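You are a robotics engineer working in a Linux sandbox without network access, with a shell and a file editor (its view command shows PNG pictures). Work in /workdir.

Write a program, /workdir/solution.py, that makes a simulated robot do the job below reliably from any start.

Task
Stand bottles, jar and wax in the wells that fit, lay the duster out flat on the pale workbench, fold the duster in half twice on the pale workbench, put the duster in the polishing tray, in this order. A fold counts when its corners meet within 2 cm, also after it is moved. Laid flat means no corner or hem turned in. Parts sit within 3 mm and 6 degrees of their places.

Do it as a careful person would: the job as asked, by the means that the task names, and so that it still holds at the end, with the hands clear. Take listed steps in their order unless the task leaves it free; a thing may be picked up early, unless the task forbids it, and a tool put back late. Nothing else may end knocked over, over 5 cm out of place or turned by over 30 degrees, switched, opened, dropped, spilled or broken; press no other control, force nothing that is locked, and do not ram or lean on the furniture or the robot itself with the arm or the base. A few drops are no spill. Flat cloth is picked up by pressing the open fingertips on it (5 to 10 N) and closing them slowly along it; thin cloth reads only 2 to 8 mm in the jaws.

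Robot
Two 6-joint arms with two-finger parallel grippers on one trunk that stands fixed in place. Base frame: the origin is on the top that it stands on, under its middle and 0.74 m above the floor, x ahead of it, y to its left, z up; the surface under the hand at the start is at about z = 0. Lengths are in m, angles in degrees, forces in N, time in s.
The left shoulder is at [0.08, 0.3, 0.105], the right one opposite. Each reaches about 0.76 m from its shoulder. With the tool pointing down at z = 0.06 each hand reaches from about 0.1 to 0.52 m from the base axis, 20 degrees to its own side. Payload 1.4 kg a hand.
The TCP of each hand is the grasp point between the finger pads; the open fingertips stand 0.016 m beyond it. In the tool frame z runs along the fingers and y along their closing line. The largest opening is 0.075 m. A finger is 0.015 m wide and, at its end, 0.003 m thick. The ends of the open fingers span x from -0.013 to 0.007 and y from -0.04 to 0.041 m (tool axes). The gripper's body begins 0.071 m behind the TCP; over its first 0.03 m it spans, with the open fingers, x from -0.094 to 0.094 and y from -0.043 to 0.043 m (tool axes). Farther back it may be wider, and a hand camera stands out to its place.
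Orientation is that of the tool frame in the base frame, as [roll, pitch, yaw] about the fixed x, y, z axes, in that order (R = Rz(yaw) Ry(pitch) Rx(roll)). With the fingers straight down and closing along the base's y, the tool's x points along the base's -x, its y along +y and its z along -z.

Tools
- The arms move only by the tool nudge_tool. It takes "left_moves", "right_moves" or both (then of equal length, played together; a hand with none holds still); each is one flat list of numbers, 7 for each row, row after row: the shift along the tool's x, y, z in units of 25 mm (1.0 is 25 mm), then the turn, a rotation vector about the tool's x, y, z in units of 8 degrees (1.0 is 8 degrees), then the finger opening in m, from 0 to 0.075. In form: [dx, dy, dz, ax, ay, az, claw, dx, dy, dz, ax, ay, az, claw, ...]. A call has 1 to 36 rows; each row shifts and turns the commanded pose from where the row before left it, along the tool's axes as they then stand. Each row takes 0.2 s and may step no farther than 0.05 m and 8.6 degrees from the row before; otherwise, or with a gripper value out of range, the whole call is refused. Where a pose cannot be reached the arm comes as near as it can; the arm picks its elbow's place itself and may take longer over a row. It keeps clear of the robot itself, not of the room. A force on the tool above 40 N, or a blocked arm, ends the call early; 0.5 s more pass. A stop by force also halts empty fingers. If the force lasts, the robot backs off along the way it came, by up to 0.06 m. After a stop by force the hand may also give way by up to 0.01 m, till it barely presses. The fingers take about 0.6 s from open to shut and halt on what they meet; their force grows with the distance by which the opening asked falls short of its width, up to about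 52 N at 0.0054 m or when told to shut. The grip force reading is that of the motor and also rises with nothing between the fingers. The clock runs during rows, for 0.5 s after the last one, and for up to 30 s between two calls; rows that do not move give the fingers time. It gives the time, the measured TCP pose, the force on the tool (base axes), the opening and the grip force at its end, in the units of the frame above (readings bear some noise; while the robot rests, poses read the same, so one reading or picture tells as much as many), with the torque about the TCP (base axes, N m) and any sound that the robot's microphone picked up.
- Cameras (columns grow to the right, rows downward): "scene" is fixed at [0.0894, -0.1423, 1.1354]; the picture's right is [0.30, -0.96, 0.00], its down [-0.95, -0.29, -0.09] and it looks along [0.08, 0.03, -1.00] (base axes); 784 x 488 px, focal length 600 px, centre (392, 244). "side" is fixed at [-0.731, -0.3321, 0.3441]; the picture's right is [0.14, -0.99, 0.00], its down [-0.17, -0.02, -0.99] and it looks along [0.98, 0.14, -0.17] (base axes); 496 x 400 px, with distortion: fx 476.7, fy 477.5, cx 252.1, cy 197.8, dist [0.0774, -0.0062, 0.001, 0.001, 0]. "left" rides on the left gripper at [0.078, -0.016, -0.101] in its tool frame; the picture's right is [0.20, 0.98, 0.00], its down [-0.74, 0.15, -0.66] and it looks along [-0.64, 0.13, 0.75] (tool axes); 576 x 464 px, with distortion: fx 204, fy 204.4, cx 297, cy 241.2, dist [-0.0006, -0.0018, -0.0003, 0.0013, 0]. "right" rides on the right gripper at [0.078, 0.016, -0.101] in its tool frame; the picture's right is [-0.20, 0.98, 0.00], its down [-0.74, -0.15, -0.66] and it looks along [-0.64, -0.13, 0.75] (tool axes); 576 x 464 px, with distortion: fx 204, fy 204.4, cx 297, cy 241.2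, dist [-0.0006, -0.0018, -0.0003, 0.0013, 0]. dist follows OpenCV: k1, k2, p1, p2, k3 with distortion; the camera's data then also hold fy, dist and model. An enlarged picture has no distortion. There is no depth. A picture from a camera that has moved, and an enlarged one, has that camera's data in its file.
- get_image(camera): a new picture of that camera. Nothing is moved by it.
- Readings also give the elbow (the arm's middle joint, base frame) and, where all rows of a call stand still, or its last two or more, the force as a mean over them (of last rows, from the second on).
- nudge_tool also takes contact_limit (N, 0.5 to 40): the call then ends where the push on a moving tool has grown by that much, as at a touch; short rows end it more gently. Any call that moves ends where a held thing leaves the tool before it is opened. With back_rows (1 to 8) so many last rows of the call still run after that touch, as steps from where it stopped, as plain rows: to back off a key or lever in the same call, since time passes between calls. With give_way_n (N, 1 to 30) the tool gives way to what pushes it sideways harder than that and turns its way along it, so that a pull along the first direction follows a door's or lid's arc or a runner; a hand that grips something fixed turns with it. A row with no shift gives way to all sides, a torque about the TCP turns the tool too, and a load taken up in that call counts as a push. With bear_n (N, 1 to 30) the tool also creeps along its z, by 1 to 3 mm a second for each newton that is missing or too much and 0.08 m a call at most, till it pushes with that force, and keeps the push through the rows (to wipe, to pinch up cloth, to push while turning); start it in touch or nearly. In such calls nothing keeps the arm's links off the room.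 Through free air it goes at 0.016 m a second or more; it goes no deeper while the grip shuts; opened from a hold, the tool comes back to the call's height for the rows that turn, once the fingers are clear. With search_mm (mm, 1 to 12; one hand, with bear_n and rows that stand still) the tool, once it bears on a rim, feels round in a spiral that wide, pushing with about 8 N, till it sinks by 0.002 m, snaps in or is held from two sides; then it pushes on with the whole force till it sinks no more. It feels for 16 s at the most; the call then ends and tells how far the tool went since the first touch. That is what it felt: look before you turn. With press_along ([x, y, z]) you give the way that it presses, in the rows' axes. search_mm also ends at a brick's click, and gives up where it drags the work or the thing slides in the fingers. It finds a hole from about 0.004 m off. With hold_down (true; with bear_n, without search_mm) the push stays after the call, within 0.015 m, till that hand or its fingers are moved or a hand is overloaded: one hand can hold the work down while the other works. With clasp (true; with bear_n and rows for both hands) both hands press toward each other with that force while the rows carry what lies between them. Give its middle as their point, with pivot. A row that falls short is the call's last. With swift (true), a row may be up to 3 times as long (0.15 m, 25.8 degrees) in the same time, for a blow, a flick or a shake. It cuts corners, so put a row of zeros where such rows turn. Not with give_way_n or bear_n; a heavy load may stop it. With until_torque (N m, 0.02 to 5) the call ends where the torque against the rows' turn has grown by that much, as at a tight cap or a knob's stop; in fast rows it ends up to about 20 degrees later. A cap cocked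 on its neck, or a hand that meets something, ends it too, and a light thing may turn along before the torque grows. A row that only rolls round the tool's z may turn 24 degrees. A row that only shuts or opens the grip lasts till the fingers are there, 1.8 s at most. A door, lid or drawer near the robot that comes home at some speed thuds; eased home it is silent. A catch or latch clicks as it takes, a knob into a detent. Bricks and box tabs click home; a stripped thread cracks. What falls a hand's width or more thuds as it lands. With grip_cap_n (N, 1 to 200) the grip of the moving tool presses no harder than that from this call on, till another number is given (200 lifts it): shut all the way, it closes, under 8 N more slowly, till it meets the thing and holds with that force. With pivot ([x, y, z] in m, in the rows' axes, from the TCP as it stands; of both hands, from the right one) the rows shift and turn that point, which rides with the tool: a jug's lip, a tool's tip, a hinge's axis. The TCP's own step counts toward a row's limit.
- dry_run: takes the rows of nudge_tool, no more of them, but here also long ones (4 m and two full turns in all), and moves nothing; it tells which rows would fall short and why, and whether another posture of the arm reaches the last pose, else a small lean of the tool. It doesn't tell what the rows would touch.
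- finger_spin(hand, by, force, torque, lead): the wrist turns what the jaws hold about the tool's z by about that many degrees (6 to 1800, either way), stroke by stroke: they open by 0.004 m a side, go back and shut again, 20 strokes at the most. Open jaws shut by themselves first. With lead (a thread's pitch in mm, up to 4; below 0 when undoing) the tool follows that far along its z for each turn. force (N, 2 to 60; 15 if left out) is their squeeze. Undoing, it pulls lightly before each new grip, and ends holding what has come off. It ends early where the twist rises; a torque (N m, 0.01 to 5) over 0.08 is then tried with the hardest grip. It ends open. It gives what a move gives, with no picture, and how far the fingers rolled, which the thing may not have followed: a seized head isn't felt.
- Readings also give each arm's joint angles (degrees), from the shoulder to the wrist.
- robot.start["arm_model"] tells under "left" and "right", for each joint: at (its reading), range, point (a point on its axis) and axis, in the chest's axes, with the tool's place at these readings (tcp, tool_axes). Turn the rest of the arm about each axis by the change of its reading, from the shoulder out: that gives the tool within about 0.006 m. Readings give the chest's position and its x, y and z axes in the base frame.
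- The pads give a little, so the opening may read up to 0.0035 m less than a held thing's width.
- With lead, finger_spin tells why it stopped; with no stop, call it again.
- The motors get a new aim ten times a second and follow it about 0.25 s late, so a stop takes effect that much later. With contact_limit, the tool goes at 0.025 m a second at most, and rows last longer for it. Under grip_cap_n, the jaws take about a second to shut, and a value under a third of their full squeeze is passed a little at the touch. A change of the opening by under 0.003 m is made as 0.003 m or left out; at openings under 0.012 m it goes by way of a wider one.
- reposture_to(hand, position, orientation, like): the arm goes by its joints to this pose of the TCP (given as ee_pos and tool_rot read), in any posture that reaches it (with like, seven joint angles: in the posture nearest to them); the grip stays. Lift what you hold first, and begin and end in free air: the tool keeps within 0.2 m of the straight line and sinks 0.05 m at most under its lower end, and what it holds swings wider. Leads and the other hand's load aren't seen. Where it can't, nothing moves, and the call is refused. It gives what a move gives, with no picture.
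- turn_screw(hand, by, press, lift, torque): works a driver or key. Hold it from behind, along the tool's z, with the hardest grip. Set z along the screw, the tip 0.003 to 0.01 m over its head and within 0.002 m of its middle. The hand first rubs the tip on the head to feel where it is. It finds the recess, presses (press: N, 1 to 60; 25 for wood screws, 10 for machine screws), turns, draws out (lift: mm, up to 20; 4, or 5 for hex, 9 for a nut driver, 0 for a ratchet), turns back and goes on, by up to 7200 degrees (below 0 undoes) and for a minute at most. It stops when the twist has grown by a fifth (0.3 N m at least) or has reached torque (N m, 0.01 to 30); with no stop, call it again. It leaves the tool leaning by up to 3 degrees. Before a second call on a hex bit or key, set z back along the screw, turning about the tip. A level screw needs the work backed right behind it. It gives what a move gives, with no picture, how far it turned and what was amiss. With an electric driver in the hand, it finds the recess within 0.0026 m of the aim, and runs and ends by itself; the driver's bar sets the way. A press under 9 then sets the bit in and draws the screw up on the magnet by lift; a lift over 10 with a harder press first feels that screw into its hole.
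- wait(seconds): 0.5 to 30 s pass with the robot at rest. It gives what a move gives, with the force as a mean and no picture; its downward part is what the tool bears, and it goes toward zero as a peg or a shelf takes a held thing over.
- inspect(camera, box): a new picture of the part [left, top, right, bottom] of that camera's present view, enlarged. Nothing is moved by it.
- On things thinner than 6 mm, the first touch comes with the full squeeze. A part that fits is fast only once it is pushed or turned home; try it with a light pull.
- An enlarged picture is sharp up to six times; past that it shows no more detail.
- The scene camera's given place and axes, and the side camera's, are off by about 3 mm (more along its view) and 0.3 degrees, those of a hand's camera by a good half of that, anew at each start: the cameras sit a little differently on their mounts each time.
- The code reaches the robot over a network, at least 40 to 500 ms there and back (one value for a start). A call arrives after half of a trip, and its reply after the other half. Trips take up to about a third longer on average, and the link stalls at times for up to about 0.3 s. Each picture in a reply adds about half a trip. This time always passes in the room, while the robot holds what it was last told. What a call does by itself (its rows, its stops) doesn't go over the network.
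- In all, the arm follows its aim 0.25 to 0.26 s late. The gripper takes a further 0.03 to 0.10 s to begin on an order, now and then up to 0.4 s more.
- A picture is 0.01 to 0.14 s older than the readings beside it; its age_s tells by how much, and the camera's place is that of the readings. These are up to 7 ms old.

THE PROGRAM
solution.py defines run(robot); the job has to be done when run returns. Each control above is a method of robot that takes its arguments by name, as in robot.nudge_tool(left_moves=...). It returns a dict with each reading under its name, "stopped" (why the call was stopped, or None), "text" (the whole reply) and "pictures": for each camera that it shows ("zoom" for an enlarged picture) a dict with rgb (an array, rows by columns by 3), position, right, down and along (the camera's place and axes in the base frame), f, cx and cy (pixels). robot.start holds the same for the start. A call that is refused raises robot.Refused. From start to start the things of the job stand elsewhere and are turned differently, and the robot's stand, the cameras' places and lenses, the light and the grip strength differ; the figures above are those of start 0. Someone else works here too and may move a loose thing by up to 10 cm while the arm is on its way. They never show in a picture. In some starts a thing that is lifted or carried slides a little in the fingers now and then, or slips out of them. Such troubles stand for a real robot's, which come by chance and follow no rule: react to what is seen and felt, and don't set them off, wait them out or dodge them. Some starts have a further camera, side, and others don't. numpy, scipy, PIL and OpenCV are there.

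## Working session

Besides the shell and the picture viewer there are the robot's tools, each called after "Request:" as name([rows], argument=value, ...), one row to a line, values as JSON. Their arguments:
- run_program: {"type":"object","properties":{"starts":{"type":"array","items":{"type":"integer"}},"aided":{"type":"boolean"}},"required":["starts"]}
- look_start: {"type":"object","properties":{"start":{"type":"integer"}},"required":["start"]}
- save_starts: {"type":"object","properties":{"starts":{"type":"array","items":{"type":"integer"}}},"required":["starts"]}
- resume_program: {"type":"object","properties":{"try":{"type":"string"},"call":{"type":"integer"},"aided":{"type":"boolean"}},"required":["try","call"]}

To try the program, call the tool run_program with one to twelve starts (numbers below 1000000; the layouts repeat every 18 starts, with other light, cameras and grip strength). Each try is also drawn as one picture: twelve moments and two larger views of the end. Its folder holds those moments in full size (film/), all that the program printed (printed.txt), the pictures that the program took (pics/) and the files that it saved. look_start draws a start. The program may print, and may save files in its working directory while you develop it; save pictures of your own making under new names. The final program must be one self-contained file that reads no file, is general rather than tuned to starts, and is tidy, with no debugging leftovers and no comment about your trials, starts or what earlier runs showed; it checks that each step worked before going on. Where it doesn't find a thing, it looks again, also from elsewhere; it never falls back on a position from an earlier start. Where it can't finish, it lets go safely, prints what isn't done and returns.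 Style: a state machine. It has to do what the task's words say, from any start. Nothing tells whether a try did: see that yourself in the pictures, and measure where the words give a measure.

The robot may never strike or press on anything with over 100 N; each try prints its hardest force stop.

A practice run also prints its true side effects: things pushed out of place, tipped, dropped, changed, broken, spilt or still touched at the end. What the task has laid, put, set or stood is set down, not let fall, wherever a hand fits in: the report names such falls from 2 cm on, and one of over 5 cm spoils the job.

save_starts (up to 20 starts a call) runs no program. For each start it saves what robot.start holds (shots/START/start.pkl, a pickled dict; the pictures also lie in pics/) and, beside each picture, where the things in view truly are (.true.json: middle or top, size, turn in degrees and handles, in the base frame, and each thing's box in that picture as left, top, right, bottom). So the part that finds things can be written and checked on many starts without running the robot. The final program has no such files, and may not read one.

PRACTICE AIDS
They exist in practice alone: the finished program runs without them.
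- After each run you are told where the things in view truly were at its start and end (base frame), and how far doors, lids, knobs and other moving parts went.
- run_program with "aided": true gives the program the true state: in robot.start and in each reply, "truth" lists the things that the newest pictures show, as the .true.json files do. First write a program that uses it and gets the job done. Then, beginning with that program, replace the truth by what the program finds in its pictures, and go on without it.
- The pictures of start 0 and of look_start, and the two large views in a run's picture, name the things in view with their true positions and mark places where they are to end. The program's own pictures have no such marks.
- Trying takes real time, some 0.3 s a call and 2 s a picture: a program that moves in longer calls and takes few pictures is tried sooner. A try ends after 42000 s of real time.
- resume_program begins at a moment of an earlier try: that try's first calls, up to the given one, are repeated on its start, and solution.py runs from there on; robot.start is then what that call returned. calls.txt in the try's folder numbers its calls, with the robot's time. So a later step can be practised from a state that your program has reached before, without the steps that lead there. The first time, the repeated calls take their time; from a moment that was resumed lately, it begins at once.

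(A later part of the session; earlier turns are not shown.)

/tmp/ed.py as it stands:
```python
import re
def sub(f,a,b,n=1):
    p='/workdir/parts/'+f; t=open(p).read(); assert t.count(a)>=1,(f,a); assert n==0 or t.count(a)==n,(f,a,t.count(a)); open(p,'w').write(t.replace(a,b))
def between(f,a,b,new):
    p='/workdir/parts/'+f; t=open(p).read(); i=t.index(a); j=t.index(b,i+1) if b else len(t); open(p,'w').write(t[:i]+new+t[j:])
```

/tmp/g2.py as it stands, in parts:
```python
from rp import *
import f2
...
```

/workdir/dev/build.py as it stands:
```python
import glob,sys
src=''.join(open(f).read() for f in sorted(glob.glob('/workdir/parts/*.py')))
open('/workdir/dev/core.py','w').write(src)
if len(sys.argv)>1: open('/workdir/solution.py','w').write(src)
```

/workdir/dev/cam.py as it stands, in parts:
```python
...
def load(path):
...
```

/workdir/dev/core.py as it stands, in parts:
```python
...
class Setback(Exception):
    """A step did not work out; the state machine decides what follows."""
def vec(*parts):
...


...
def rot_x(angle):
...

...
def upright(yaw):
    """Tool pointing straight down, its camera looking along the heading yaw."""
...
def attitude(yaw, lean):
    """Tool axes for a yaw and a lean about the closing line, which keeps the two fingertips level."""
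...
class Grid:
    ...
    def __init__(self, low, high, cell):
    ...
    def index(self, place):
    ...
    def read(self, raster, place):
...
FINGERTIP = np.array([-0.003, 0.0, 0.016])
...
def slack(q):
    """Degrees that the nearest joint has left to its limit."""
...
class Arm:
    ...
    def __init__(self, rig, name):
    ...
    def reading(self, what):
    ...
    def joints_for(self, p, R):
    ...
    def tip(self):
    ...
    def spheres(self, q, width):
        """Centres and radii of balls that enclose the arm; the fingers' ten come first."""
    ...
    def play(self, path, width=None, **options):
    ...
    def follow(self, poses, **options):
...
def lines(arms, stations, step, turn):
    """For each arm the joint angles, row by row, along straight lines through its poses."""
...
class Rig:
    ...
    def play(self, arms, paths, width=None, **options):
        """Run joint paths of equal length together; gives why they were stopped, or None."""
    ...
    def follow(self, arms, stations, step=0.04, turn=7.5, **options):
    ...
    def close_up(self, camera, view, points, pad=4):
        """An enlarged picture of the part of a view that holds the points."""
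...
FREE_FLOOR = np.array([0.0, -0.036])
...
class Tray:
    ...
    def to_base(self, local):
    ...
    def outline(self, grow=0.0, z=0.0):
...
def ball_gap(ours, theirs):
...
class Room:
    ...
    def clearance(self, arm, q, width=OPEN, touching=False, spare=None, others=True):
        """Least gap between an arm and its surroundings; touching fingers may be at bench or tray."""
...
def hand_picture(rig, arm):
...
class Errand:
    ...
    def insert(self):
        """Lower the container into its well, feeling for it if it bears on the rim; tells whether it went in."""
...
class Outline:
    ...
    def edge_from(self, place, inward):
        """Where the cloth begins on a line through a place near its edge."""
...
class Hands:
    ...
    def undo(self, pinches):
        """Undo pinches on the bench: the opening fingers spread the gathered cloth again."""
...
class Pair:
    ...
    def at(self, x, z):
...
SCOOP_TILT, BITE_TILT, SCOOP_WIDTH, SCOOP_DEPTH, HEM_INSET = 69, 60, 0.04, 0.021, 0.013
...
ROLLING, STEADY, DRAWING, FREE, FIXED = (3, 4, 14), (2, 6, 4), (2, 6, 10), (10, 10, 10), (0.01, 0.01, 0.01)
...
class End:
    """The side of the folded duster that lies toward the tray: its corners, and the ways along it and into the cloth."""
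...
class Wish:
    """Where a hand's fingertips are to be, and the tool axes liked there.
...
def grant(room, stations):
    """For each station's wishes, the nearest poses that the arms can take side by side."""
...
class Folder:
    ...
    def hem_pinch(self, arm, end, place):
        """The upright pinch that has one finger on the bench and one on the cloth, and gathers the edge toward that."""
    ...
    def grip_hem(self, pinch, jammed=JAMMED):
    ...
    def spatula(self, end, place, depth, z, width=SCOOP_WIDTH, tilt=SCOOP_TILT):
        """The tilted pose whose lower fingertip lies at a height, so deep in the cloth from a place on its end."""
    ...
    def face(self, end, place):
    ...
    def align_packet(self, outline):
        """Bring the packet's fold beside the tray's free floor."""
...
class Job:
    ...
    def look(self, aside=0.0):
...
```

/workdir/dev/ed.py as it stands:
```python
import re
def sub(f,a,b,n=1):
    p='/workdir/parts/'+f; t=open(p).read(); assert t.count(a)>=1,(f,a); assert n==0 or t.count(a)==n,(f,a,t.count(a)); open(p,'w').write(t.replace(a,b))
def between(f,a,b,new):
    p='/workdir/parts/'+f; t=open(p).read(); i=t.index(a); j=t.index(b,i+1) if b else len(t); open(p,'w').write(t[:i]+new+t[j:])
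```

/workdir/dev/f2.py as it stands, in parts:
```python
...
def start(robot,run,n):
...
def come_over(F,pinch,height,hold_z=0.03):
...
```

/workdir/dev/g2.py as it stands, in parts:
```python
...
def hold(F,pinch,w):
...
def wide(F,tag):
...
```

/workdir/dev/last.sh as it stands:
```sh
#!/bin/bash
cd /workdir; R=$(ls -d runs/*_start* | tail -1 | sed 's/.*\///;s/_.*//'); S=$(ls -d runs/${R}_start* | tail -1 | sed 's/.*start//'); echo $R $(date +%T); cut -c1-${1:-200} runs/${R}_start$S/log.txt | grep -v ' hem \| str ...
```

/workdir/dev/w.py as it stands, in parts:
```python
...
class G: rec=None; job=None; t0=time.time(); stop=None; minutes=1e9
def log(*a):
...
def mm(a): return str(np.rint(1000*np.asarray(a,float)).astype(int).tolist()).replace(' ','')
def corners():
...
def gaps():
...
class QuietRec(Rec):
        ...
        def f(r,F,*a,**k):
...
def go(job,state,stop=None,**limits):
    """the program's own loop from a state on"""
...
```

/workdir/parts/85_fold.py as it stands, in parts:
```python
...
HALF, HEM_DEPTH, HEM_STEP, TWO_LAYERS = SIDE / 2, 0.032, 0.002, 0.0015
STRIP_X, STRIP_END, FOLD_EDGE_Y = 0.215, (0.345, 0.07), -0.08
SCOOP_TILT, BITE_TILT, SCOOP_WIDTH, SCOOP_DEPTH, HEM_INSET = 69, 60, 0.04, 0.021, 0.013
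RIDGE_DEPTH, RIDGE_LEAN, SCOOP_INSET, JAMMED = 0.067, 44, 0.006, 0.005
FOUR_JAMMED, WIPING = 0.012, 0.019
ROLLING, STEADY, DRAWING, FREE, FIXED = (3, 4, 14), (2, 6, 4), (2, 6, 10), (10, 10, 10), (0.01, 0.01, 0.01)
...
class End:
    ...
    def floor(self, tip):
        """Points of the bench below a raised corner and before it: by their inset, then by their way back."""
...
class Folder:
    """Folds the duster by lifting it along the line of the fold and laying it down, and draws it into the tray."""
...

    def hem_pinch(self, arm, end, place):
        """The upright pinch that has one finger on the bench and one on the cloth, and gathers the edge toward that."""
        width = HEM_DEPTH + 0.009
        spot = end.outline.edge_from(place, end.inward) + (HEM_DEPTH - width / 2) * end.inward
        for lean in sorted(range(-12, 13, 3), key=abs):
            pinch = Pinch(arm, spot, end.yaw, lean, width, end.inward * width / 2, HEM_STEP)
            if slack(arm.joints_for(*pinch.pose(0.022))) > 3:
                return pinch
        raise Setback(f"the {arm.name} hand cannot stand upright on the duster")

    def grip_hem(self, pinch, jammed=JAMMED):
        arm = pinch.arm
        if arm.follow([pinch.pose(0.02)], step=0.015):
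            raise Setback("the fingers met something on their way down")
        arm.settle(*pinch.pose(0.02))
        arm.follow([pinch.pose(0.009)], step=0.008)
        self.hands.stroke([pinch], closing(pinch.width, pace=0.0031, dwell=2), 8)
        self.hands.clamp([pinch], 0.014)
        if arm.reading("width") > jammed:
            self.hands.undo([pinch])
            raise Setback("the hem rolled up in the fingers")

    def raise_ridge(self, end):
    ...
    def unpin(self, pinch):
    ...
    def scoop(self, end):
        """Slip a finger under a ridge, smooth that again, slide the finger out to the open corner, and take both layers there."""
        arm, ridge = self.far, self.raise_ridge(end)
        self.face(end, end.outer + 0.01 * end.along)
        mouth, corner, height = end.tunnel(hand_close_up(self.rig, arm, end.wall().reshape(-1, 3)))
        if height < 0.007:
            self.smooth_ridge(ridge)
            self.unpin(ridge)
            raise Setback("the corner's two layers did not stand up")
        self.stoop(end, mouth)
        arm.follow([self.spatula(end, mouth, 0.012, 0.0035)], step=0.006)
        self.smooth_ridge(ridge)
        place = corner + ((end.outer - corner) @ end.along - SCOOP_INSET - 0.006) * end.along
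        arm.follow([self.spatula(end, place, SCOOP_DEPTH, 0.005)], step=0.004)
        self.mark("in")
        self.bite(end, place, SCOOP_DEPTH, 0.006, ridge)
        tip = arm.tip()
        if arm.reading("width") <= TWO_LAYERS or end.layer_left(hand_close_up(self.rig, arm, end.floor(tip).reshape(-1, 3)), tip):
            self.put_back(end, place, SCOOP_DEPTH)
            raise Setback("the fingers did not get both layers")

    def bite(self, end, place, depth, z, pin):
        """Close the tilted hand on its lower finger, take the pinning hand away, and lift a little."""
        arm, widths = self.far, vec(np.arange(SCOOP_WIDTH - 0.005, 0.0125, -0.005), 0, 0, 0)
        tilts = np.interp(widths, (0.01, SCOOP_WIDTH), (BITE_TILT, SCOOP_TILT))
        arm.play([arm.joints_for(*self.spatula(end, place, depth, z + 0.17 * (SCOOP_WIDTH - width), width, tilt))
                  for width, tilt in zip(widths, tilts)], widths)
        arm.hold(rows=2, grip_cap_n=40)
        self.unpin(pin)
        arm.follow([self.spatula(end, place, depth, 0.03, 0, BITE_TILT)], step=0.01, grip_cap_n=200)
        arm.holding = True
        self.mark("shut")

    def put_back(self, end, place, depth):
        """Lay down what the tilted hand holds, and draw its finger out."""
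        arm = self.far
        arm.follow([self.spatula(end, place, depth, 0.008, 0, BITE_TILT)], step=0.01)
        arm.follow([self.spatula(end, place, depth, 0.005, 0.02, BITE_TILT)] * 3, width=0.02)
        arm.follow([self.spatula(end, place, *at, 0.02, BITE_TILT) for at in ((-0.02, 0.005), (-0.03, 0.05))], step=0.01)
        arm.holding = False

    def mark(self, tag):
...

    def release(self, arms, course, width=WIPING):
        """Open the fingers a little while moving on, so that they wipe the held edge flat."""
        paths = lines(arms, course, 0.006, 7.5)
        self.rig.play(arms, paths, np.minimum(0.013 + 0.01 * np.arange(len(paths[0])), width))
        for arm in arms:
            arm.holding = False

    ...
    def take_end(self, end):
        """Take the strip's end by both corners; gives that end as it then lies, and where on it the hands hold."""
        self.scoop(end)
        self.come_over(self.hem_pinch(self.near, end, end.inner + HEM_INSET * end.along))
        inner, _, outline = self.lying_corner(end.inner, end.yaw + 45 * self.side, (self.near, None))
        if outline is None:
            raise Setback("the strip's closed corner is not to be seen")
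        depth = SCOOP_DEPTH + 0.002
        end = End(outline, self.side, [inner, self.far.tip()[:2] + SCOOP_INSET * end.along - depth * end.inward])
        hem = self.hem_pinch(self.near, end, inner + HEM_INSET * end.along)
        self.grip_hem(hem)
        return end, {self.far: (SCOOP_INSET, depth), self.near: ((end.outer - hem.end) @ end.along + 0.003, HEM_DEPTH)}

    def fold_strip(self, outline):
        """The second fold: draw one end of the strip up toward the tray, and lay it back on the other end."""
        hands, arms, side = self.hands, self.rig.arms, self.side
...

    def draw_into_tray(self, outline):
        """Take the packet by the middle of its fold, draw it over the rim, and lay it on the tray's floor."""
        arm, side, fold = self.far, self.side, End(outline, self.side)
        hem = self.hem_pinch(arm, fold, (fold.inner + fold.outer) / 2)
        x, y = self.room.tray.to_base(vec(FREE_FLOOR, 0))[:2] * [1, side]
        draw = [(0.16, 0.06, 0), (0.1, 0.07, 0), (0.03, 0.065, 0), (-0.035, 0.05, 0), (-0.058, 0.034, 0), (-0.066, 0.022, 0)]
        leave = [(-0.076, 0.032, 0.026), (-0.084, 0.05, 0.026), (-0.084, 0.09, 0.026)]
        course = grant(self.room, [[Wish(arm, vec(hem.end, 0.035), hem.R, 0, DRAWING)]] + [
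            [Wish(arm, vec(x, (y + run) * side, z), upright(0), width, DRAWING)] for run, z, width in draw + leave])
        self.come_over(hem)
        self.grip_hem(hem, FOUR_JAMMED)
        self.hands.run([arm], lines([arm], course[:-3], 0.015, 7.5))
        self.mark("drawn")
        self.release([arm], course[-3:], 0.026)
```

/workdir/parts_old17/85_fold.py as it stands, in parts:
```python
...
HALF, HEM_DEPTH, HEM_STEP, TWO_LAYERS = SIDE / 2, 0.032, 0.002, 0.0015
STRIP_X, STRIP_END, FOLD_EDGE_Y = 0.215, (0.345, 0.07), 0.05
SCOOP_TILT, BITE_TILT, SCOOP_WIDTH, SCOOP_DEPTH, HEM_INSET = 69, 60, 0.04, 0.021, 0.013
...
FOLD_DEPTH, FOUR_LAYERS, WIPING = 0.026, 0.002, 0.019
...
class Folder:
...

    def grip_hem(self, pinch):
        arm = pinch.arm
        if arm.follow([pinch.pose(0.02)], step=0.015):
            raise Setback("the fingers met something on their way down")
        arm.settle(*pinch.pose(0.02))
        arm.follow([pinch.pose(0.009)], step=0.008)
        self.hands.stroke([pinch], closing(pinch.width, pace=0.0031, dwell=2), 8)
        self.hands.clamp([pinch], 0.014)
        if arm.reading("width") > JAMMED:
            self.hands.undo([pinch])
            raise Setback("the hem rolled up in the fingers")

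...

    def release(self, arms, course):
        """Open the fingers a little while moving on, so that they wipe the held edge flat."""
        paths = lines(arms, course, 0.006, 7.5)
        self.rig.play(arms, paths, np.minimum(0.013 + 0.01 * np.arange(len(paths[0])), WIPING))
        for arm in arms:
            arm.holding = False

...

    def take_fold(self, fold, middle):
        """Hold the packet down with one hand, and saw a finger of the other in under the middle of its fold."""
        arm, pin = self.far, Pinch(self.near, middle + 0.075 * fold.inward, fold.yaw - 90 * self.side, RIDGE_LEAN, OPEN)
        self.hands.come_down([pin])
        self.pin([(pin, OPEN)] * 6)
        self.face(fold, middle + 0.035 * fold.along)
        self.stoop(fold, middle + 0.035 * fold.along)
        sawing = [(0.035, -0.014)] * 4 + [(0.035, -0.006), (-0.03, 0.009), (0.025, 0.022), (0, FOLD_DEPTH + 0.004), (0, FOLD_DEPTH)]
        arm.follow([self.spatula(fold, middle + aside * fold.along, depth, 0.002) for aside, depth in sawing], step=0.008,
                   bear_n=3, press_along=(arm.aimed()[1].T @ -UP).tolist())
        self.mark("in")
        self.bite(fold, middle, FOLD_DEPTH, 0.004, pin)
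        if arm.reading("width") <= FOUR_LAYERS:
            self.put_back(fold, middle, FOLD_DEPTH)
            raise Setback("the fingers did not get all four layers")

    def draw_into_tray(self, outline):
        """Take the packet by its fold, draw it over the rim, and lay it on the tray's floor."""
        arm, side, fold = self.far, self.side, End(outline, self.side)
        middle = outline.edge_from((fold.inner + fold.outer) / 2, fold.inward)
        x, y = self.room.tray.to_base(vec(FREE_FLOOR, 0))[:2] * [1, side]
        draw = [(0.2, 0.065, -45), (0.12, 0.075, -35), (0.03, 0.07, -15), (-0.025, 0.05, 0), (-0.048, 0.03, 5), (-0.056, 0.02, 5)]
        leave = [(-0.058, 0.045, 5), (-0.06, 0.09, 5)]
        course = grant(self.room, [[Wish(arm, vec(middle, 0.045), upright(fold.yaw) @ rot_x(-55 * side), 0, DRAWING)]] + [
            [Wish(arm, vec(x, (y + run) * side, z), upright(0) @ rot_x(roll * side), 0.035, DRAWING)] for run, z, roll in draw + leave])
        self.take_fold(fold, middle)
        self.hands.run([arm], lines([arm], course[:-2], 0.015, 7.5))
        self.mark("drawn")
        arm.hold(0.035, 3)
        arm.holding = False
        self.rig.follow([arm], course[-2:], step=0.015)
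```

Request:
resume_program(try="117_start9", call=400, aided=true)

```text
start 9: the program ran to its end; ended at 798 s after 26 calls; force stops 0; side effects: none; picture: runs/132_start9/film.png
truly, at the start (base frame, m): polishing tray middle [0.243, -0.012, 0.014], turned 29.0 degrees; shellac bottle middle [0.284, 0.028, 0.054], turned 29.0 degrees; oil bottle middle [0.244, -0.119, 0.046], turned 29.0 degrees; pumice jar middle [0.323, -0.065, 0.034], turned 29.0 degrees; wax stick middle [0.201, -0.029, 0.044], turned 29.0 degrees; duster middle [0.294, 0.571, 0.017], its own corners [[0.241, 0.458, 0.001], [0.215, 0.587, 0.001], [0.411, 0.645, 0.001], [0.406, 0.59, 0.001]], 27% lying open; pale workbench top [0.16, 0.345, 0.0], turned -90.0 degrees; polishing tray top [0.26, -0.043, 0.006], turned 29.0 degrees
truly, at the end (base frame, m): polishing tray middle [0.279, -0.295, 0.014], turned 90.0 degrees; shellac bottle middle [0.162, -0.38, 0.054], turned 61.0 degrees; oil bottle middle [0.162, -0.325, 0.046], turned 78.0 degrees; pumice jar middle [0.162, -0.265, 0.034], turned 86.0 degrees; wax stick middle [0.162, -0.205, 0.044], turned 97.0 degrees; duster middle [0.317, -0.285, 0.01], its own corners [[0.398, -0.191, 0.007], [0.372, -0.21, 0.017], [0.391, -0.188, 0.01], [0.398, -0.195, 0.008]], 25% lying open; pale workbench top [0.16, 0.345, 0.0], turned -90.0 degrees; polishing tray top [0.315, -0.295, 0.006], turned 90.0 degrees
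```

```bash
cd /workdir && dev/last.sh 160
```

```text
132 10:50:33
402 see [[401,170,1],[391,162,13],[399,175,3],[401,165,2]] 0.27 top 0.018 share 0.25 [175,179,175,173] stray 4 [3,3,4,1] whole 1 [17, 5, 5, 18, 15, 10]
412     gripped 0.0026 [301,46,9] c0 [385,190,1] c3,c2,c1 rel [[0,-5,1],[-3,4,2],[-19,-16,11]] 27
414     s0 0.0026 [304,47,33] c0 [386,188,1] c3,c2,c1 rel [[-1,-5,1],[-5,4,2],[-19,-17,11]] 27
416     s1 0.0026 [321,-121,65] c0 [388,10,1] c3,c2,c1 rel [[0,-5,1],[-5,4,3],[-17,-20,10]] 28
418     s2 0.0026 [321,-201,72] c0 [392,-73,1] c3,c2,c1 rel [[0,-5,1],[-5,4,3],[-19,-20,10]] 29
420     s3 0.0026 [319,-261,62] c0 [394,-120,1] c3,c2,c1 rel [[0,-4,1],[-6,4,0],[-26,-14,15]] 33
422     s4 0.0026 [321,-327,47] c0 [399,-183,7] c3,c2,c1 rel [[0,-4,2],[-8,0,13],[-26,-20,10]] 34
424     s5 0.0026 [321,-350,17] c0 [398,-191,7] c3,c2,c1 rel [[0,-4,1],[-7,3,3],[-27,-21,10]] 35
426     released 0.0262 [320,-370,84] c0 [398,-191,7] c3,c2,c1 rel [[0,-4,1],[-7,3,3],[-26,-19,10]] 33
```

```bash
cd /workdir && cat >> dev/g2.py <<'EOF'
def lifted(F,o,depth=0.047,inset=0.025,lift=0.04,roll=45,deep=0.05):
    """near hand tents the fold near the closed corner and lifts it; far hand takes it by its faces"""
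    near,far,side=F.near,F.far,F.side; fold=End(o,side); core.HEM_DEPTH=depth
    middle=o.edge_from((fold.inner+fold.outer)/2,fold.inward)
    hem=F.hem_pinch(near,fold,fold.inner+inset*fold.along)
    x,y=F.room.tray.to_base(vec(FREE_FLOOR,0))[:2]*[1,side]
    draw=[(0.2,0.065,-45),(0.12,0.075,-35),(0.03,0.07,-15),(-0.025,0.05,0),(-0.048,0.03,5),(-0.056,0.02,5)]; leave=[(-0.058,0.045,5),(-0.06,0.09,5)]
    course=grant(F.room,[[Wish(far,vec(middle+0.02*fold.inward,0.045),upright(fold.yaw)@rot_x(-55*side),0,DRAWING)]]+[[Wish(far,vec(x,(y+run)*side,z),upright(0)@rot_x(roll*side),0.035,DRAWING)] for run,z,roll in draw+leave])
    ups=[c[0] for c in grant(F.room,[[Wish(near,vec(hem.end,z),upright(fold.yaw)@rot_x(r*side),0,STEADY)] for z,r in((0.02,0),(lift,roll),(lift+0.06,roll))])]
    log('gap',mm(ball_gap(near.spheres(near.joints_for(*ups[1]),0.03),far.spheres(far.joints_for(*F.spatula(fold,middle,deep,0.005,tilt=BITE_TILT)),SCOOP_WIDTH))))
    F.come_over(hem); F.grip_hem(hem,0.02); wide2(F,'gripped',middle)
    near.follow(ups[:2],step=0.01); wide2(F,'lifted',middle)
    F.face(fold,middle); hand_picture(F.rig,far)
    far.follow([F.spatula(fold,middle,d,z,tilt=BITE_TILT) for d,z in((0,0.008),(deep,0.008))],step=0.01); wide2(F,'in',middle); hand_picture(F.rig,far)
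    widths=vec(np.arange(SCOOP_WIDTH-0.005,0.0125,-0.005),0,0,0)
    far.play([far.joints_for(*F.spatula(fold,middle,deep,0.008+0.25*(SCOOP_WIDTH-w),w,BITE_TILT)) for w in widths],widths)
    far.hold(rows=2,grip_cap_n=40); far.hold(grip_cap_n=200); far.holding=True; wide2(F,'shut',middle)
    near.hold(0.03,3); near.holding=False; near.follow(ups[2:],step=0.015); wide2(F,'free',middle)
    for k,c in enumerate(course[:-2]):
        F.hands.run([far],lines([far],[c],0.015,7.5))
        if k in(2,4,6): wide(F,'s%d'%k)
    far.hold(0.035,3); far.holding=False; F.rig.follow([far],course[-2:],step=0.015); wide(F,'released')
def wide2(F,tag,at):
    pts=np.array([vec(at[:2]+np.array([a*.09,b]),z) for a in(-1,1) for b in(-.04,.19) for z in(0,0.06)])
    F.rig.close_up('side',G.side['side'],pts); C=corners()
    log('   ',tag,[float(a.reading('width')) for a in F.rig.arms],[mm(a.tip()) for a in F.rig.arms],'c0',mm(C[0]),'rel',mm(C[[3,2,1]]-C[0]),max(gaps()))
EOF
cat > solution.py <<'EOF'
import sys; sys.path.insert(0,'/workdir/dev')
from w import *
import f2,g2
def run(robot):
    job=f2.start(robot,'117_start9',400); job.folder.__init__(job.hands); F=job.folder
    core.FOLD_EDGE_Y=0.05; o=job.look()
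    if F.align_packet(o): o=job.look()
    g2.lifted(F,o)
EOF
grep -n "def hand_picture" -A12 parts/*.py | head -40
```

```text
parts/40_room.py:157:def hand_picture(rig, arm):
parts/40_room.py-158-    arm.hold()
parts/40_room.py-159-    return arm.true_camera(rig.picture(arm.name), arm.motor_joints())
parts/40_room.py-160-
parts/40_room.py-161-
parts/40_room.py-162-def hand_close_up(rig, arm, points):
parts/40_room.py-163-    """An enlarged picture of the points by a hand's camera."""
parts/40_room.py-164-    arm.hold()
parts/40_room.py-165-    q = arm.motor_joints()
parts/40_room.py-166-    return arm.true_camera(rig.close_up(arm.name, hand_camera_at(arm, q), points, 12), q)
parts/40_room.py-167-
parts/40_room.py-168-
parts/40_room.py-169-def in_hand_view(cam, points):
```

Request:
resume_program(try="117_start9", call=400, aided=true)

```text
start 9: the program ran to its end; ended at 835 s after 51 calls; force stops 0; side effects: none; picture: runs/133_start9/film.png
truly, at the start (base frame, m): polishing tray middle [0.243, -0.012, 0.014], turned 29.0 degrees; shellac bottle middle [0.284, 0.028, 0.054], turned 29.0 degrees; oil bottle middle [0.244, -0.119, 0.046], turned 29.0 degrees; pumice jar middle [0.323, -0.065, 0.034], turned 29.0 degrees; wax stick middle [0.201, -0.029, 0.044], turned 29.0 degrees; duster middle [0.294, 0.571, 0.017], its own corners [[0.241, 0.458, 0.001], [0.215, 0.587, 0.001], [0.411, 0.645, 0.001], [0.406, 0.59, 0.001]], 27% lying open; pale workbench top [0.16, 0.345, 0.0], turned -90.0 degrees; polishing tray top [0.26, -0.043, 0.006], turned 29.0 degrees
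truly, at the end (base frame, m): polishing tray middle [0.279, -0.295, 0.014], turned 90.0 degrees; shellac bottle middle [0.162, -0.38, 0.054], turned 61.0 degrees; oil bottle middle [0.162, -0.325, 0.046], turned 78.0 degrees; pumice jar middle [0.162, -0.265, 0.034], turned 86.0 degrees; wax stick middle [0.162, -0.205, 0.044], turned 97.0 degrees; duster middle [0.314, -0.312, 0.01], its own corners [[0.403, -0.235, 0.007], [0.393, -0.237, 0.018], [0.401, -0.225, 0.008], [0.403, -0.237, 0.008]], 25% lying open; pale workbench top [0.16, 0.345, 0.0], turned -90.0 degrees; polishing tray top [0.315, -0.295, 0.006], turned 90.0 degrees
```

```bash
cd /workdir && dev/last.sh 200 v412-460 4 220
```

```text
133 10:56:32
402 see [[401,170,1],[391,162,13],[399,175,3],[401,165,2]] 0.27 top 0.018 share 0.25 [175,179,175,173] stray 4 [3,3,4,1] whole 1 [17, 5, 5, 18, 15, 10]
402 push [('[308,94]', '[10,44]', -6.340189860239358, 0)]
410 see [[399,219,1],[389,210,13],[396,223,3],[399,213,2]] 0.27 top 0.018 share 0.25 [175,179,176,174] stray 5 [3,3,5,2] whole 1 [18, 5, 6, 17, 15, 10]
410 gap 20
417    ! stopped in row 2 (left hand): the held thing left the tool; the commanded pose is now the measured one
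422     gripped [0.0029, 0.0186] ['[249,91,10]', '[517,-217,300]'] c0 [404,216,1] rel [[-1,-5,1],[-3,5,1],[-10,-8,12]] 18
424     lifted [0.0029, 0.0186] ['[252,94,36]', '[517,-217,300]'] c0 [399,217,1] rel [[-1,-6,1],[-4,4,2],[-10,-9,12]] 18
429     in [0.0029, 0.0397] ['[252,94,36]', '[312,102,25]'] c0 [399,217,1] rel [[-1,-5,1],[-4,4,2],[-10,-9,12]] 18
435     shut [0.0032, 0.0045] ['[253,93,36]', '[313,96,21]'] c0 [397,215,1] rel [[-1,-6,1],[-3,4,1],[-9,-9,12]] 18
438     free [0.0301, 0.0038] ['[252,93,94]', '[313,95,21]'] c0 [397,215,1] rel [[0,-5,1],[-3,4,1],[-9,-9,12]] 18
442     s2 0.0038 [319,-172,76] c0 [404,-91,1] c3,c2,c1 rel [[0,-5,1],[-2,6,1],[-9,-5,11]] 16
445     s4 0.0038 [318,-317,50] c0 [405,-220,7] c3,c2,c1 rel [[0,-3,1],[-1,9,1],[-10,-3,11]] 18
448     s6 0.0042 [318,-346,21] c0 [403,-235,7] c3,c2,c1 rel [[0,-2,1],[-2,10,1],[-10,-2,11]] 17
451     released 0.0352 [320,-352,89] c0 [403,-235,7] c3,c2,c1 rel [[0,-2,1],[-2,10,1],[-10,-2,11]] 17
12
```

View /workdir/view/m.png

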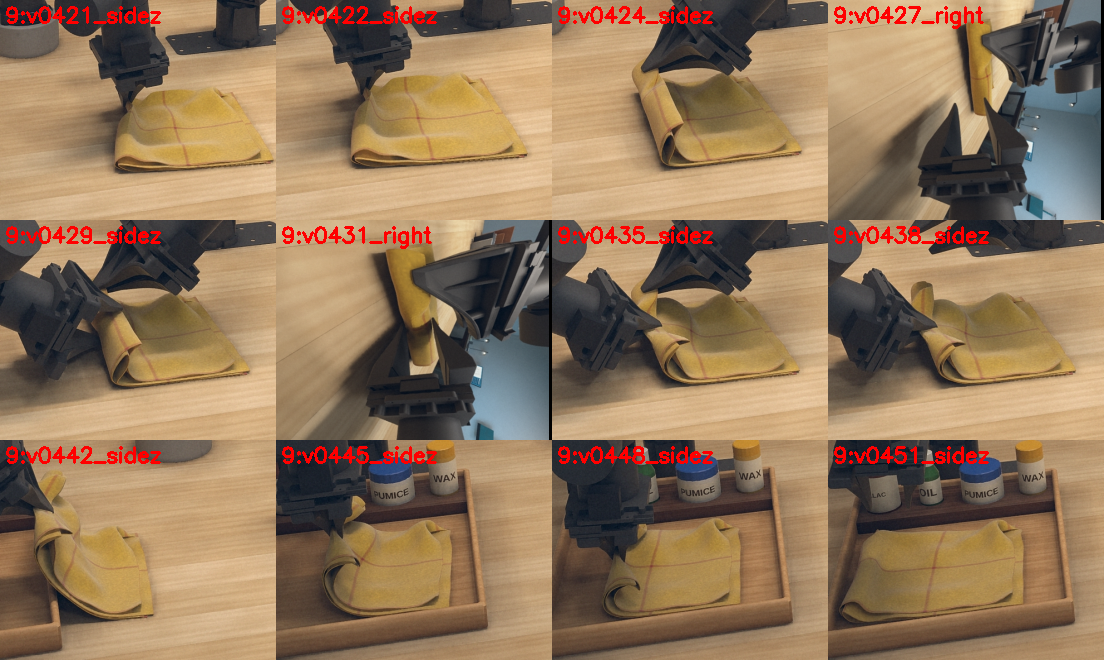

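```bash
cd /workdir && cat dev/smoke.py | head -50; cat dev/reach.py; cat > /tmp/t.py <<'EOF'
from w import *
job,name,n,tr=pickle.load(open('/workdir/runs/117_start9/ck0400.pkl','rb')); F=job.folder; F.__init__(job.hands); side=F.side
class E: pass
e=E(); e.yaw=0; e.inward=vec(0,side); e.along=vec(1,0)
for x in(0.244,0.316):
  for inset,off in((0.025,0),(0.02,0.008),(0.02,0.015)):
    far=F.far.spheres(F.far.joints_for(*F.spatula(e,vec(x+off,0.05),0.05,0.008,tilt=60)),0.04)
    for lean in(0,-15,15):
      row=[]
      for r in(15,25,35,45,55):
        R=attitude(0,lean)@rot_x(r*side); q=F.near.joints_for(vec(x-0.089+inset,0.097,0.04)-R@FINGERTIP,R); b=F.near.spheres(q,0.003)
        d=np.linalg.norm(b[0][:,None]-far[0],axis=2)-b[1][:,None]-far[1]; i,j=np.unravel_index(d.argmin(),d.shape)
        row.append('%d:%3.0f(%d,%d) s%2.0f c%2.0f'%(r,1000*d.min(),i,j,slack(q),1000*F.room.clearance(F.near,q,0,touching=True,others=False)))
      print(x,inset,off,lean,' | '.join(row))
EOF
dev/py /tmp/t.py
```

```text
from w import *
from t12 import setup
from scipy.spatial.transform import Rotation as Ro
class Fake:
    Refused=RuntimeError
    def __init__(s,st):
        s.start=st; s.rep=dict(st); s.pic=st['pictures']['scene']; s.thick=0.0019; s.rows=0
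        s.pose={n:(np.array(st[n+'_ee_pos']),Ro.from_euler('xyz',st[n+'_tool_rot'],degrees=True).as_matrix()) for n in('left','right')}
    def nudge_tool(s,**k):
        s.rep=dict(s.rep,stopped=None,text='',truth=None)
        for n in('left','right'):
            p,R=s.pose[n]
            for r in np.reshape(k.get(n+'_moves',[]),(-1,7)):
                lim=3 if k.get('swift') else 1; s.rows+=1
                assert np.linalg.norm(r[:3])*.025<=.05*lim and np.linalg.norm(r[3:6])*8<=8.6*lim and 0<=r[6]<=.075,r
                p=p+R@r[:3]*.025; R=R@rot(r[3:6]*8); s.rep[n+'_width']=max(r[6],s.thick)
            s.pose[n]=p,R; s.rep[n+'_ee_pos']=p; s.rep[n+'_tool_rot']=Ro.from_matrix(R).as_euler('xyz',degrees=True)
        return s.rep
    def wait(s,**k): return s.rep
    def get_image(s,camera,**k): return {'pictures':{camera:s.start['pictures'].get(camera,s.pic) if camera!='scene' else s.pic},'truth':s.pic.get('truth')}
    def inspect(s,**k): return {'pictures':{'zoom':s.pic},'truth':s.pic.get('truth')}
def make(s,parked=True):
    os.makedirs('/tmp/off',exist_ok=True); os.chdir('/tmp/off')
    rig,tray,room,T=setup(s); fake=Fake(rig.robot.start); G.rec=QuietRec(fake,save=False); job=Job(G.rec); job.tray.put(vec(tray.middle,tray.yaw))
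    job.tray.find_containers(rig.scene); job.room.survey(rig.scene); job.room.open_side=room.open_side
    for a in job.rig.arms: a.calibrated=True
    P=job.room.grid.places(); job.room.bare|=(abs(P[...,1])<0.55)&(P[...,0]<job.room.front); job.room.survey(rig.scene)
    if parked:
        for t in job.tray.containers: t.foot=job.tray.well(t)
        job.tray.put(vec(0.28,-0.295*room.open_side,tray.yaw+wrap(90-tray.yaw,180))); job.spreader=Spreader(job.hands)
    return job,fake
if __name__=='__main__':
    install()
    if 'e' in sys.argv[1]:
        job,fake=make(9,False); Container.fit_top=lambda t,c,l,top:(top[:2],1)
        for k in range(4):
            e=next_errand(job.room); fake.thick=2*e.thing.radius; e.run(); e.thing.foot=job.tray.well(e.thing)
    if 'f' in sys.argv[1]:
      for s in range(36):
        job,fake=make(s); t0=time.time(); room=job.room
        try:
            o=search_duster(room); o=outline_in(room,fake.pic,o.rim.min(0)-.05,o.rim.max(0)+.05,level=0.015); job.spreader.toss(o)
            pts=patch((0.1,min(-0.17*room.open_side,0.3*room.open_side)),(0.55,max(-0.17*room.open_side,0.3*room.open_side))); room.clear_view(pts)
            cover=in_picture(fake.pic,project(fake.pic,patch((0.11,-0.17),(0.5,0.22),15))).mean()
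            print(s,'ok %.1fs'%(time.time()-t0),[room.hidden(a,a.motor_joints(),pts).mean().round(2) for a in job.rig.arms],cover)
        except Setback as e: print(s,e)
    if 's' in sys.argv[1]:
        for f in [f for r in('029','037','038','039','040','041') for f in sorted(glob.glob(f'/workdir/runs/{r}_start9/v*scenez.png'))][::2]:
            job,fake=make(9); fake.pic=load(f); t0=time.time(); G.rec.note(fake.pic)
            for a in job.rig.arms: job.room.stand_aside(a,lambda q:-abs(q[0]))
"""offline reach check of fold 2 and transfer for both sides and rack directions"""
from smoke import *
class Stub:
    def __init__(s,m,size,turn):
        t=np.linspace(-.5,.5,120); a,b=size
        r=np.vstack([np.c_[t*a,0*t-b/2],np.c_[0*t+a/2,t*b],np.c_[-t*a,0*t+b/2],np.c_[0*t-a/2,-t*b]])
        s.rim=r@rot_z(turn)[:2,:2].T+m; s.middle=vec(m); s.in_view=np.ones(len(r),bool)
    def edge_from(s,p,i): return p
least=[]
def spy_on(room):
    def clear(arm,q,w):
        c,r=arm.spheres(q,w); x,y,z=c.T
        g=[prism_gap(np.maximum(np.hypot(x-t.foot[0],y-t.foot[1])-t.radius,0),z,t.foot[2]+t.height) for t in room.tray.containers]
        return (np.min(g,0)-r).min(),(np.minimum(z,prism_gap(room.tray.gap(c),z,RIM_TOP))-r)[10:].min()
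    play=getattr(Rig,'play0',Rig.play); Rig.play0=play
    def spy(rig,arms,paths,width=None,**k):
        for a,p in zip(arms,paths): least.extend(vec(clear(a,q,a.width),1,slack(q)/1000) for q in p[::2]+p[-1:])
        r=play(rig,arms,paths,width,**k)
        least.append(vec(1,1,ball_gap(*(a.spheres(a.motor_joints(a.aim),a.width) for a in rig.arms)),1)); return r
    Rig.play=spy
def attempt(job,f):
    for a in job.rig.arms: a.holding=False; job.room.stand_aside(a,lambda q:-abs(q[0]))
    least.clear()
    try: f(); return mm(np.min(least,0))
    except Setback as e: return str(e)
if __name__=='__main__':
  for st in(9,0):
    for yaw in(90,-90):
      job,fake=make(st); room=job.room; s=room.open_side; job.tray.put(vec(0.28,-0.285*s,yaw)); job.folder=F=Folder(job.hands); fake.thick=0.0026
      spy_on(room)
      gx=job.tray.to_base(vec(FREE_FLOOR,0))[0]; T=((0,0,0),(.015,.015,6),(-.015,-.015,-6),(.015,-.015,-6),(-.015,.015,6),(.015,-.015,6),(-.015,-.015,6))
      print(st,s,yaw,'gx %.3f'%gx,[attempt(job,lambda:F.draw_into_tray(Stub(vec(gx+dx,s*(FOLD_EDGE_Y+.089+dy)),(.178,.178),turn))) for dx,dy,turn in T])
      fake.thick=0.0019; out=[]
      End.tunnel=lambda e,cam:(e.outer-0.05*e.along,e.outer,0.012); core.hand_close_up=lambda *a: None; End.layer_left=lambda *a:False
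      for dx,dy,turn in T:
        o=Stub(vec(0,0),(.178,.356),turn); o=Stub(vec(STRIP_END)*[1,s]+[dx,dy*s]-End(o,s).outer,(.178,.356),turn)
        Folder.lying_corner=lambda F,e,*a:(e,0,o)
        out.append(attempt(job,lambda:F.fold_strip(o)))
      print('   fold',out)
      print('   align',[attempt(job,lambda:F.align_strip(Stub(vec(.29,.025*s),(.178,.356),t))) for t in(0,10,-10)],[attempt(job,lambda:F.align_packet(Stub(vec(.27,.01*s),(.178,.178),t))) for t in(0,10,-10)])
0.244 0.025 0 0 15:  7(8,5) s35 c71 | 25: 13(8,5) s29 c66 | 35: 18(8,3) s22 c60 | 45: 19(7,1) s15 c53 | 55: 19(7,1) s 9 c45
0.244 0.025 0 -15 15: -6(8,7) s27 c59 | 25:  2(8,3) s34 c55 | 35:  5(6,3) s29 c49 | 45:  8(6,1) s23 c42 | 55:  8(6,1) s16 c33
0.244 0.025 0 15 15: 23(8,5) s29 c65 | 25: 27(8,5) s22 c68 | 35: 31(6,5) s15 c62 | 45: 29(7,1) s 8 c53 | 55: 26(7,1) s 3 c31
0.244 0.02 0.008 0 15:  7(8,5) s35 c71 | 25: 14(8,5) s28 c66 | 35: 19(8,3) s21 c60 | 45: 22(8,3) s14 c53 | 55: 24(9,1) s 8 c45
0.244 0.02 0.008 -15 15: -6(8,5) s28 c59 | 25: -2(8,3) s34 c55 | 35:  3(8,3) s28 c49 | 45:  9(8,3) s21 c42 | 55: 12(8,1) s15 c33
0.244 0.02 0.008 15 15: 27(8,5) s29 c62 | 25: 31(8,5) s21 c68 | 35: 35(8,5) s14 c62 | 45: 38(7,1) s 8 c50 | 55: 35(9,1) s 2 c28
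0.244 0.02 0.015 0 15:  9(8,5) s35 c71 | 25: 15(8,5) s28 c66 | 35: 21(8,3) s21 c60 | 45: 23(8,3) s14 c53 | 55: 25(9,1) s 8 c45
0.244 0.02 0.015 -15 15: -7(8,5) s28 c59 | 25: -2(8,3) s34 c55 | 35:  3(8,3) s28 c49 | 45:  9(8,1) s21 c42 | 55: 11(8,1) s15 c33
0.244 0.02 0.015 15 15: 31(8,5) s29 c62 | 25: 34(8,5) s21 c68 | 35: 38(8,5) s14 c62 | 45: 41(9,1) s 8 c50 | 55: 37(9,1) s 2 c28
0.316 0.025 0 0 15:  7(8,5) s34 c71 | 25: 13(8,5) s41 c66 | 35: 18(8,3) s35 c60 | 45: 19(7,1) s29 c53 | 55: 19(7,1) s25 c45
0.316 0.025 0 -15 15: -6(8,7) s22 c59 | 25:  2(8,3) s29 c55 | 35:  5(6,3) s36 c49 | 45:  8(6,1) s33 c42 | 55:  8(6,1) s24 c33
0.316 0.025 0 15 15: 23(8,5) s37 c72 | 25: 27(8,5) s31 c68 | 35: 31(6,5) s25 c62 | 45: 29(7,1) s20 c55 | 55: 26(7,1) s15 c47
0.316 0.02 0.008 0 15:  7(8,5) s34 c71 | 25: 14(8,5) s40 c66 | 35: 19(8,3) s34 c60 | 45: 22(8,3) s28 c53 | 55: 24(9,1) s23 c45
0.316 0.02 0.008 -15 15: -6(8,5) s23 c59 | 25: -2(8,3) s29 c55 | 35:  3(8,3) s36 c49 | 45:  9(8,3) s33 c42 | 55: 12(8,1) s24 c33
0.316 0.02 0.008 15 15: 27(8,5) s36 c72 | 25: 31(8,5) s30 c68 | 35: 35(8,5) s24 c62 | 45: 38(7,1) s19 c55 | 55: 35(9,1) s14 c47
0.316 0.02 0.015 0 15:  9(8,5) s34 c71 | 25: 15(8,5) s40 c66 | 35: 21(8,3) s34 c60 | 45: 23(8,3) s28 c53 | 55: 25(9,1) s23 c45
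0.316 0.02 0.015 -15 15: -7(8,5) s23 c59 | 25: -2(8,3) s29 c55 | 35:  3(8,3) s36 c49 | 45:  9(8,1) s33 c42 | 55: 11(8,1) s24 c33
0.316 0.02 0.015 15 15: 31(8,5) s36 c72 | 25: 34(8,5) s30 c68 | 35: 38(8,5) s24 c62 | 45: 41(9,1) s19 c55 | 55: 37(9,1) s14 c47
```

```bash
cd /workdir && cat > /tmp/e2.py <<'EOF'
from ed import *
s=open('/workdir/parts/85_fold.py').read()
i=s.index('    def draw_into_tray(')
s=s[:i]+'''    def take_fold(self, fold, middle):
        """Turn the packet's fold up by its closed corner, and take it by its faces with the other hand."""
        near, far = self.near, self.far
        hem = self.hem_pinch(near, fold, fold.inner + 0.023 * fold.along, FOLD_DEPTH)
        aslant = attitude(fold.yaw, 15) @ rot_x(30 * self.side)
        up, away = grant(self.room, [[Wish(near, vec(hem.end, z), aslant, 0, STEADY)] for z in (0.04, 0.1)])
        self.come_over(hem)
        self.grip_hem(hem)
        self.hands.run([near], lines([near], [up], 0.01, 7.5))
        self.face(fold, middle)
        far.follow([self.spatula(fold, middle, depth, 0.008, tilt=BITE_TILT) for depth in (0, FOLD_DEPTH)], step=0.01)
        self.mark("in")
        self.bite(fold, middle, FOLD_DEPTH, 0.008, BITE_TILT)
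        far.hold(grip_cap_n=200)
        near.hold(0.03, 3)
        near.holding, far.holding = False, True
        near.follow(away, step=0.015)
        self.mark("shut")
        if far.reading("width") <= FOUR_LAYERS:
            self.put_back(fold, middle, FOLD_DEPTH)
            raise Setback("the fingers did not get all four layers")

    def draw_into_tray(self, outline):
        """Take the packet by its fold, draw it over the rim, and lay it on the tray's floor."""
        arm, side, fold = self.far, self.side, End(outline, self.side)
        middle = outline.edge_from((fold.inner + fold.outer) / 2 + 0.006 * fold.along, fold.inward)
        x, y = self.room.tray.to_base(vec(FREE_FLOOR, 0))[:2] * [1, side] + [0.006, 0]
        draw = [(0.2, 0.065, -45), (0.12, 0.075, -38), (0.03, 0.07, -22), (-0.015, 0.05, -10), (-0.032, 0.03, -5), (-0.038, 0.02, -5)]
        leave = [(-0.046, 0.045, -5), (-0.05, 0.09, -5)]
        first = Wish(arm, vec(middle + 0.02 * fold.inward, 0.045), upright(fold.yaw) @ rot_x(-55 * side), 0, DRAWING)
        course = grant(self.room, [[first]] + [[Wish(arm, vec(x, (y + run) * side, z), upright(0) @ rot_x(roll * side), 0.035, DRAWING)]
                                               for run, z, roll in draw + leave])
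        self.take_fold(fold, middle)
        self.hands.run([arm], lines([arm], course[:-2], 0.015, 7.5))
        self.mark("drawn")
        arm.hold(0.035, 3)
        arm.holding = False
        self.rig.follow([arm], course[-2:], step=0.015)
'''
open('/workdir/parts/85_fold.py','w').write(s)
f='85_fold.py'
sub(f,'FOUR_JAMMED, WIPING = 0.012, 0.019','FOLD_DEPTH, FOUR_LAYERS, WIPING = 0.047, 0.0015, 0.019')
sub(f,'0.215, (0.345, 0.07), -0.08','0.215, (0.345, 0.07), 0.05')
sub(f,'def grip_hem(self, pinch, jammed=JAMMED):','def grip_hem(self, pinch):')
sub(f,'''        if arm.reading("width") > jammed:
            self.hands.undo([pinch])
            raise Setback("the hem rolled up in the fingers")
''','')
sub(f,'''        self.grip_hem(hem)
        return end,''','''        self.grip_hem(hem)
        if self.near.reading("width") > JAMMED:
            self.hands.undo([hem])
            raise Setback("the hem rolled up in the fingers")
        return end,''')
sub(f,'def release(self, arms, course, width=WIPING):','def release(self, arms, course):')
sub(f,'np.arange(len(paths[0])), width))','np.arange(len(paths[0])), WIPING))')
sub(f,'def hem_pinch(self, arm, end, place):','def hem_pinch(self, arm, end, place, depth=HEM_DEPTH):')
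sub(f,'width = HEM_DEPTH + 0.009','width = depth + 0.009')
sub(f,'(HEM_DEPTH - width / 2)','(depth - width / 2)')
sub(f,'''        self.bite(end, place, SCOOP_DEPTH, 0.006, ridge)
''','''        self.bite(end, place, SCOOP_DEPTH, 0.006, SCOOP_TILT)
        self.unpin(ridge)
        arm.follow([self.spatula(end, place, SCOOP_DEPTH, 0.03, 0, BITE_TILT)], step=0.01, grip_cap_n=200)
        arm.holding = True
        self.mark("shut")
''')
between(f,'    def bite(','    def put_back(','''    def bite(self, end, place, depth, z, tilt):
        """Close the tilted hand on its lower finger."""
        arm, widths = self.far, vec(np.arange(SCOOP_WIDTH - 0.005, 0.0125, -0.005), 0, 0, 0)
        tilts = np.interp(widths, (0.01, SCOOP_WIDTH), (BITE_TILT, tilt))
        arm.play([arm.joints_for(*self.spatula(end, place, depth, z + 0.17 * (SCOOP_WIDTH - width), width, tilt))
                  for width, tilt in zip(widths, tilts)], widths)
        arm.hold(rows=2, grip_cap_n=40)

''')
EOF
dev/py /tmp/e2.py; python3 dev/build.py
cat > solution.py <<'EOF'
import sys; sys.path.insert(0,'/workdir/dev')
from w import *
import f2,g2
def run(robot):
    job=f2.start(robot,'117_start9',400); job.folder.__init__(job.hands); F=job.folder
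    Folder.mark=lambda F,tag: g2.wide2(F,tag,F.far.tip())
    go(job,'stow_duster',stow_duster=3,return_tray=2,park_tray=0,spread_duster=0)
EOF
```

```text
(no output)
```

Request:
resume_program(try="117_start9", call=400, aided=true)

```text
start 9: the program ran to its end; ended at 832 s after 39 calls; force stops 0; side effects: none; picture: runs/134_start9/film.png
truly, at the start (base frame, m): polishing tray middle [0.243, -0.012, 0.014], turned 29.0 degrees; shellac bottle middle [0.284, 0.028, 0.054], turned 29.0 degrees; oil bottle middle [0.244, -0.119, 0.046], turned 29.0 degrees; pumice jar middle [0.323, -0.065, 0.034], turned 29.0 degrees; wax stick middle [0.201, -0.029, 0.044], turned 29.0 degrees; duster middle [0.294, 0.571, 0.017], its own corners [[0.241, 0.458, 0.001], [0.215, 0.587, 0.001], [0.411, 0.645, 0.001], [0.406, 0.59, 0.001]], 27% lying open; pale workbench top [0.16, 0.345, 0.0], turned -90.0 degrees; polishing tray top [0.26, -0.043, 0.006], turned 29.0 degrees
truly, at the end (base frame, m): polishing tray middle [0.279, -0.295, 0.014], turned 90.0 degrees; shellac bottle middle [0.162, -0.38, 0.054], turned 61.0 degrees; oil bottle middle [0.162, -0.325, 0.046], turned 78.0 degrees; pumice jar middle [0.162, -0.265, 0.034], turned 86.0 degrees; wax stick middle [0.162, -0.205, 0.044], turned 97.0 degrees; duster middle [0.315, -0.287, 0.012], its own corners [[0.406, -0.22, 0.007], [0.394, -0.225, 0.017], [0.402, -0.211, 0.008], [0.404, -0.222, 0.008]], 18% lying open; pale workbench top [0.16, 0.345, 0.0], turned -90.0 degrees; polishing tray top [0.315, -0.295, 0.006], turned 90.0 degrees
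```

```bash
cd /workdir && dev/last.sh 200 v412-450,o440-470 4 220
```

```text
134 11:00:50
400 == stow_duster t=761 wall 2 cpu 0
402 see [[401,170,1],[391,162,13],[399,175,3],[401,165,2]] 0.27 top 0.018 share 0.25 [175,179,175,173] stray 4 [3,3,4,1] whole 1 [17, 5, 5, 18, 15, 10]
402 push [('[308,94]', '[10,44]', -6.340189860239358, 0)]
408 == stow_duster t=776 wall 25 cpu 1
410 see [[399,218,1],[389,209,13],[396,222,3],[399,213,2]] 0.27 top 0.018 share 0.25 [176,180,176,173] stray 5 [3,4,5,2] whole 1 [18, 5, 5, 17, 15, 9]
416    ! stopped in row 34 (left hand): the held thing left the tool; the commanded pose is now the measured one
417    ! stopped in row 6 (left hand): the held thing left the tool; the commanded pose is now the measured one
425     in [0.0032, 0.0397] ['[250,94,35]', '[320,100,26]'] c0 [401,218,1] rel [[0,-5,1],[-3,4,2],[-10,-12,12]] 20
431     shut [0.0301, 0.0029] ['[250,92,95]', '[320,92,17]'] c0 [398,216,1] rel [[-1,-6,1],[-4,4,2],[-10,-13,12]] 20
433     drawn [0.0301, 0.0032] ['[250,92,96]', '[321,-326,25]'] c0 [405,-219,7] rel [[-1,-2,1],[-3,8,1],[-12,-6,11]] 19
435 == return_tray t=826 wall 137 cpu 1
438 wells ['[1,0]', '[0,0]', '[-1,1]', '[0,0]'] [283,-293] 90
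439 see [[406,-220,7],[394,-225,17],[402,-211,8],[404,-222,8]] 0.18 top 0.044 share 0.18 [174,124,175,143] stray 9 [9,4,5,4] whole 1 [16, 9, 3, 18, 13, 11]
439 limit park_tray
439 end
6
```

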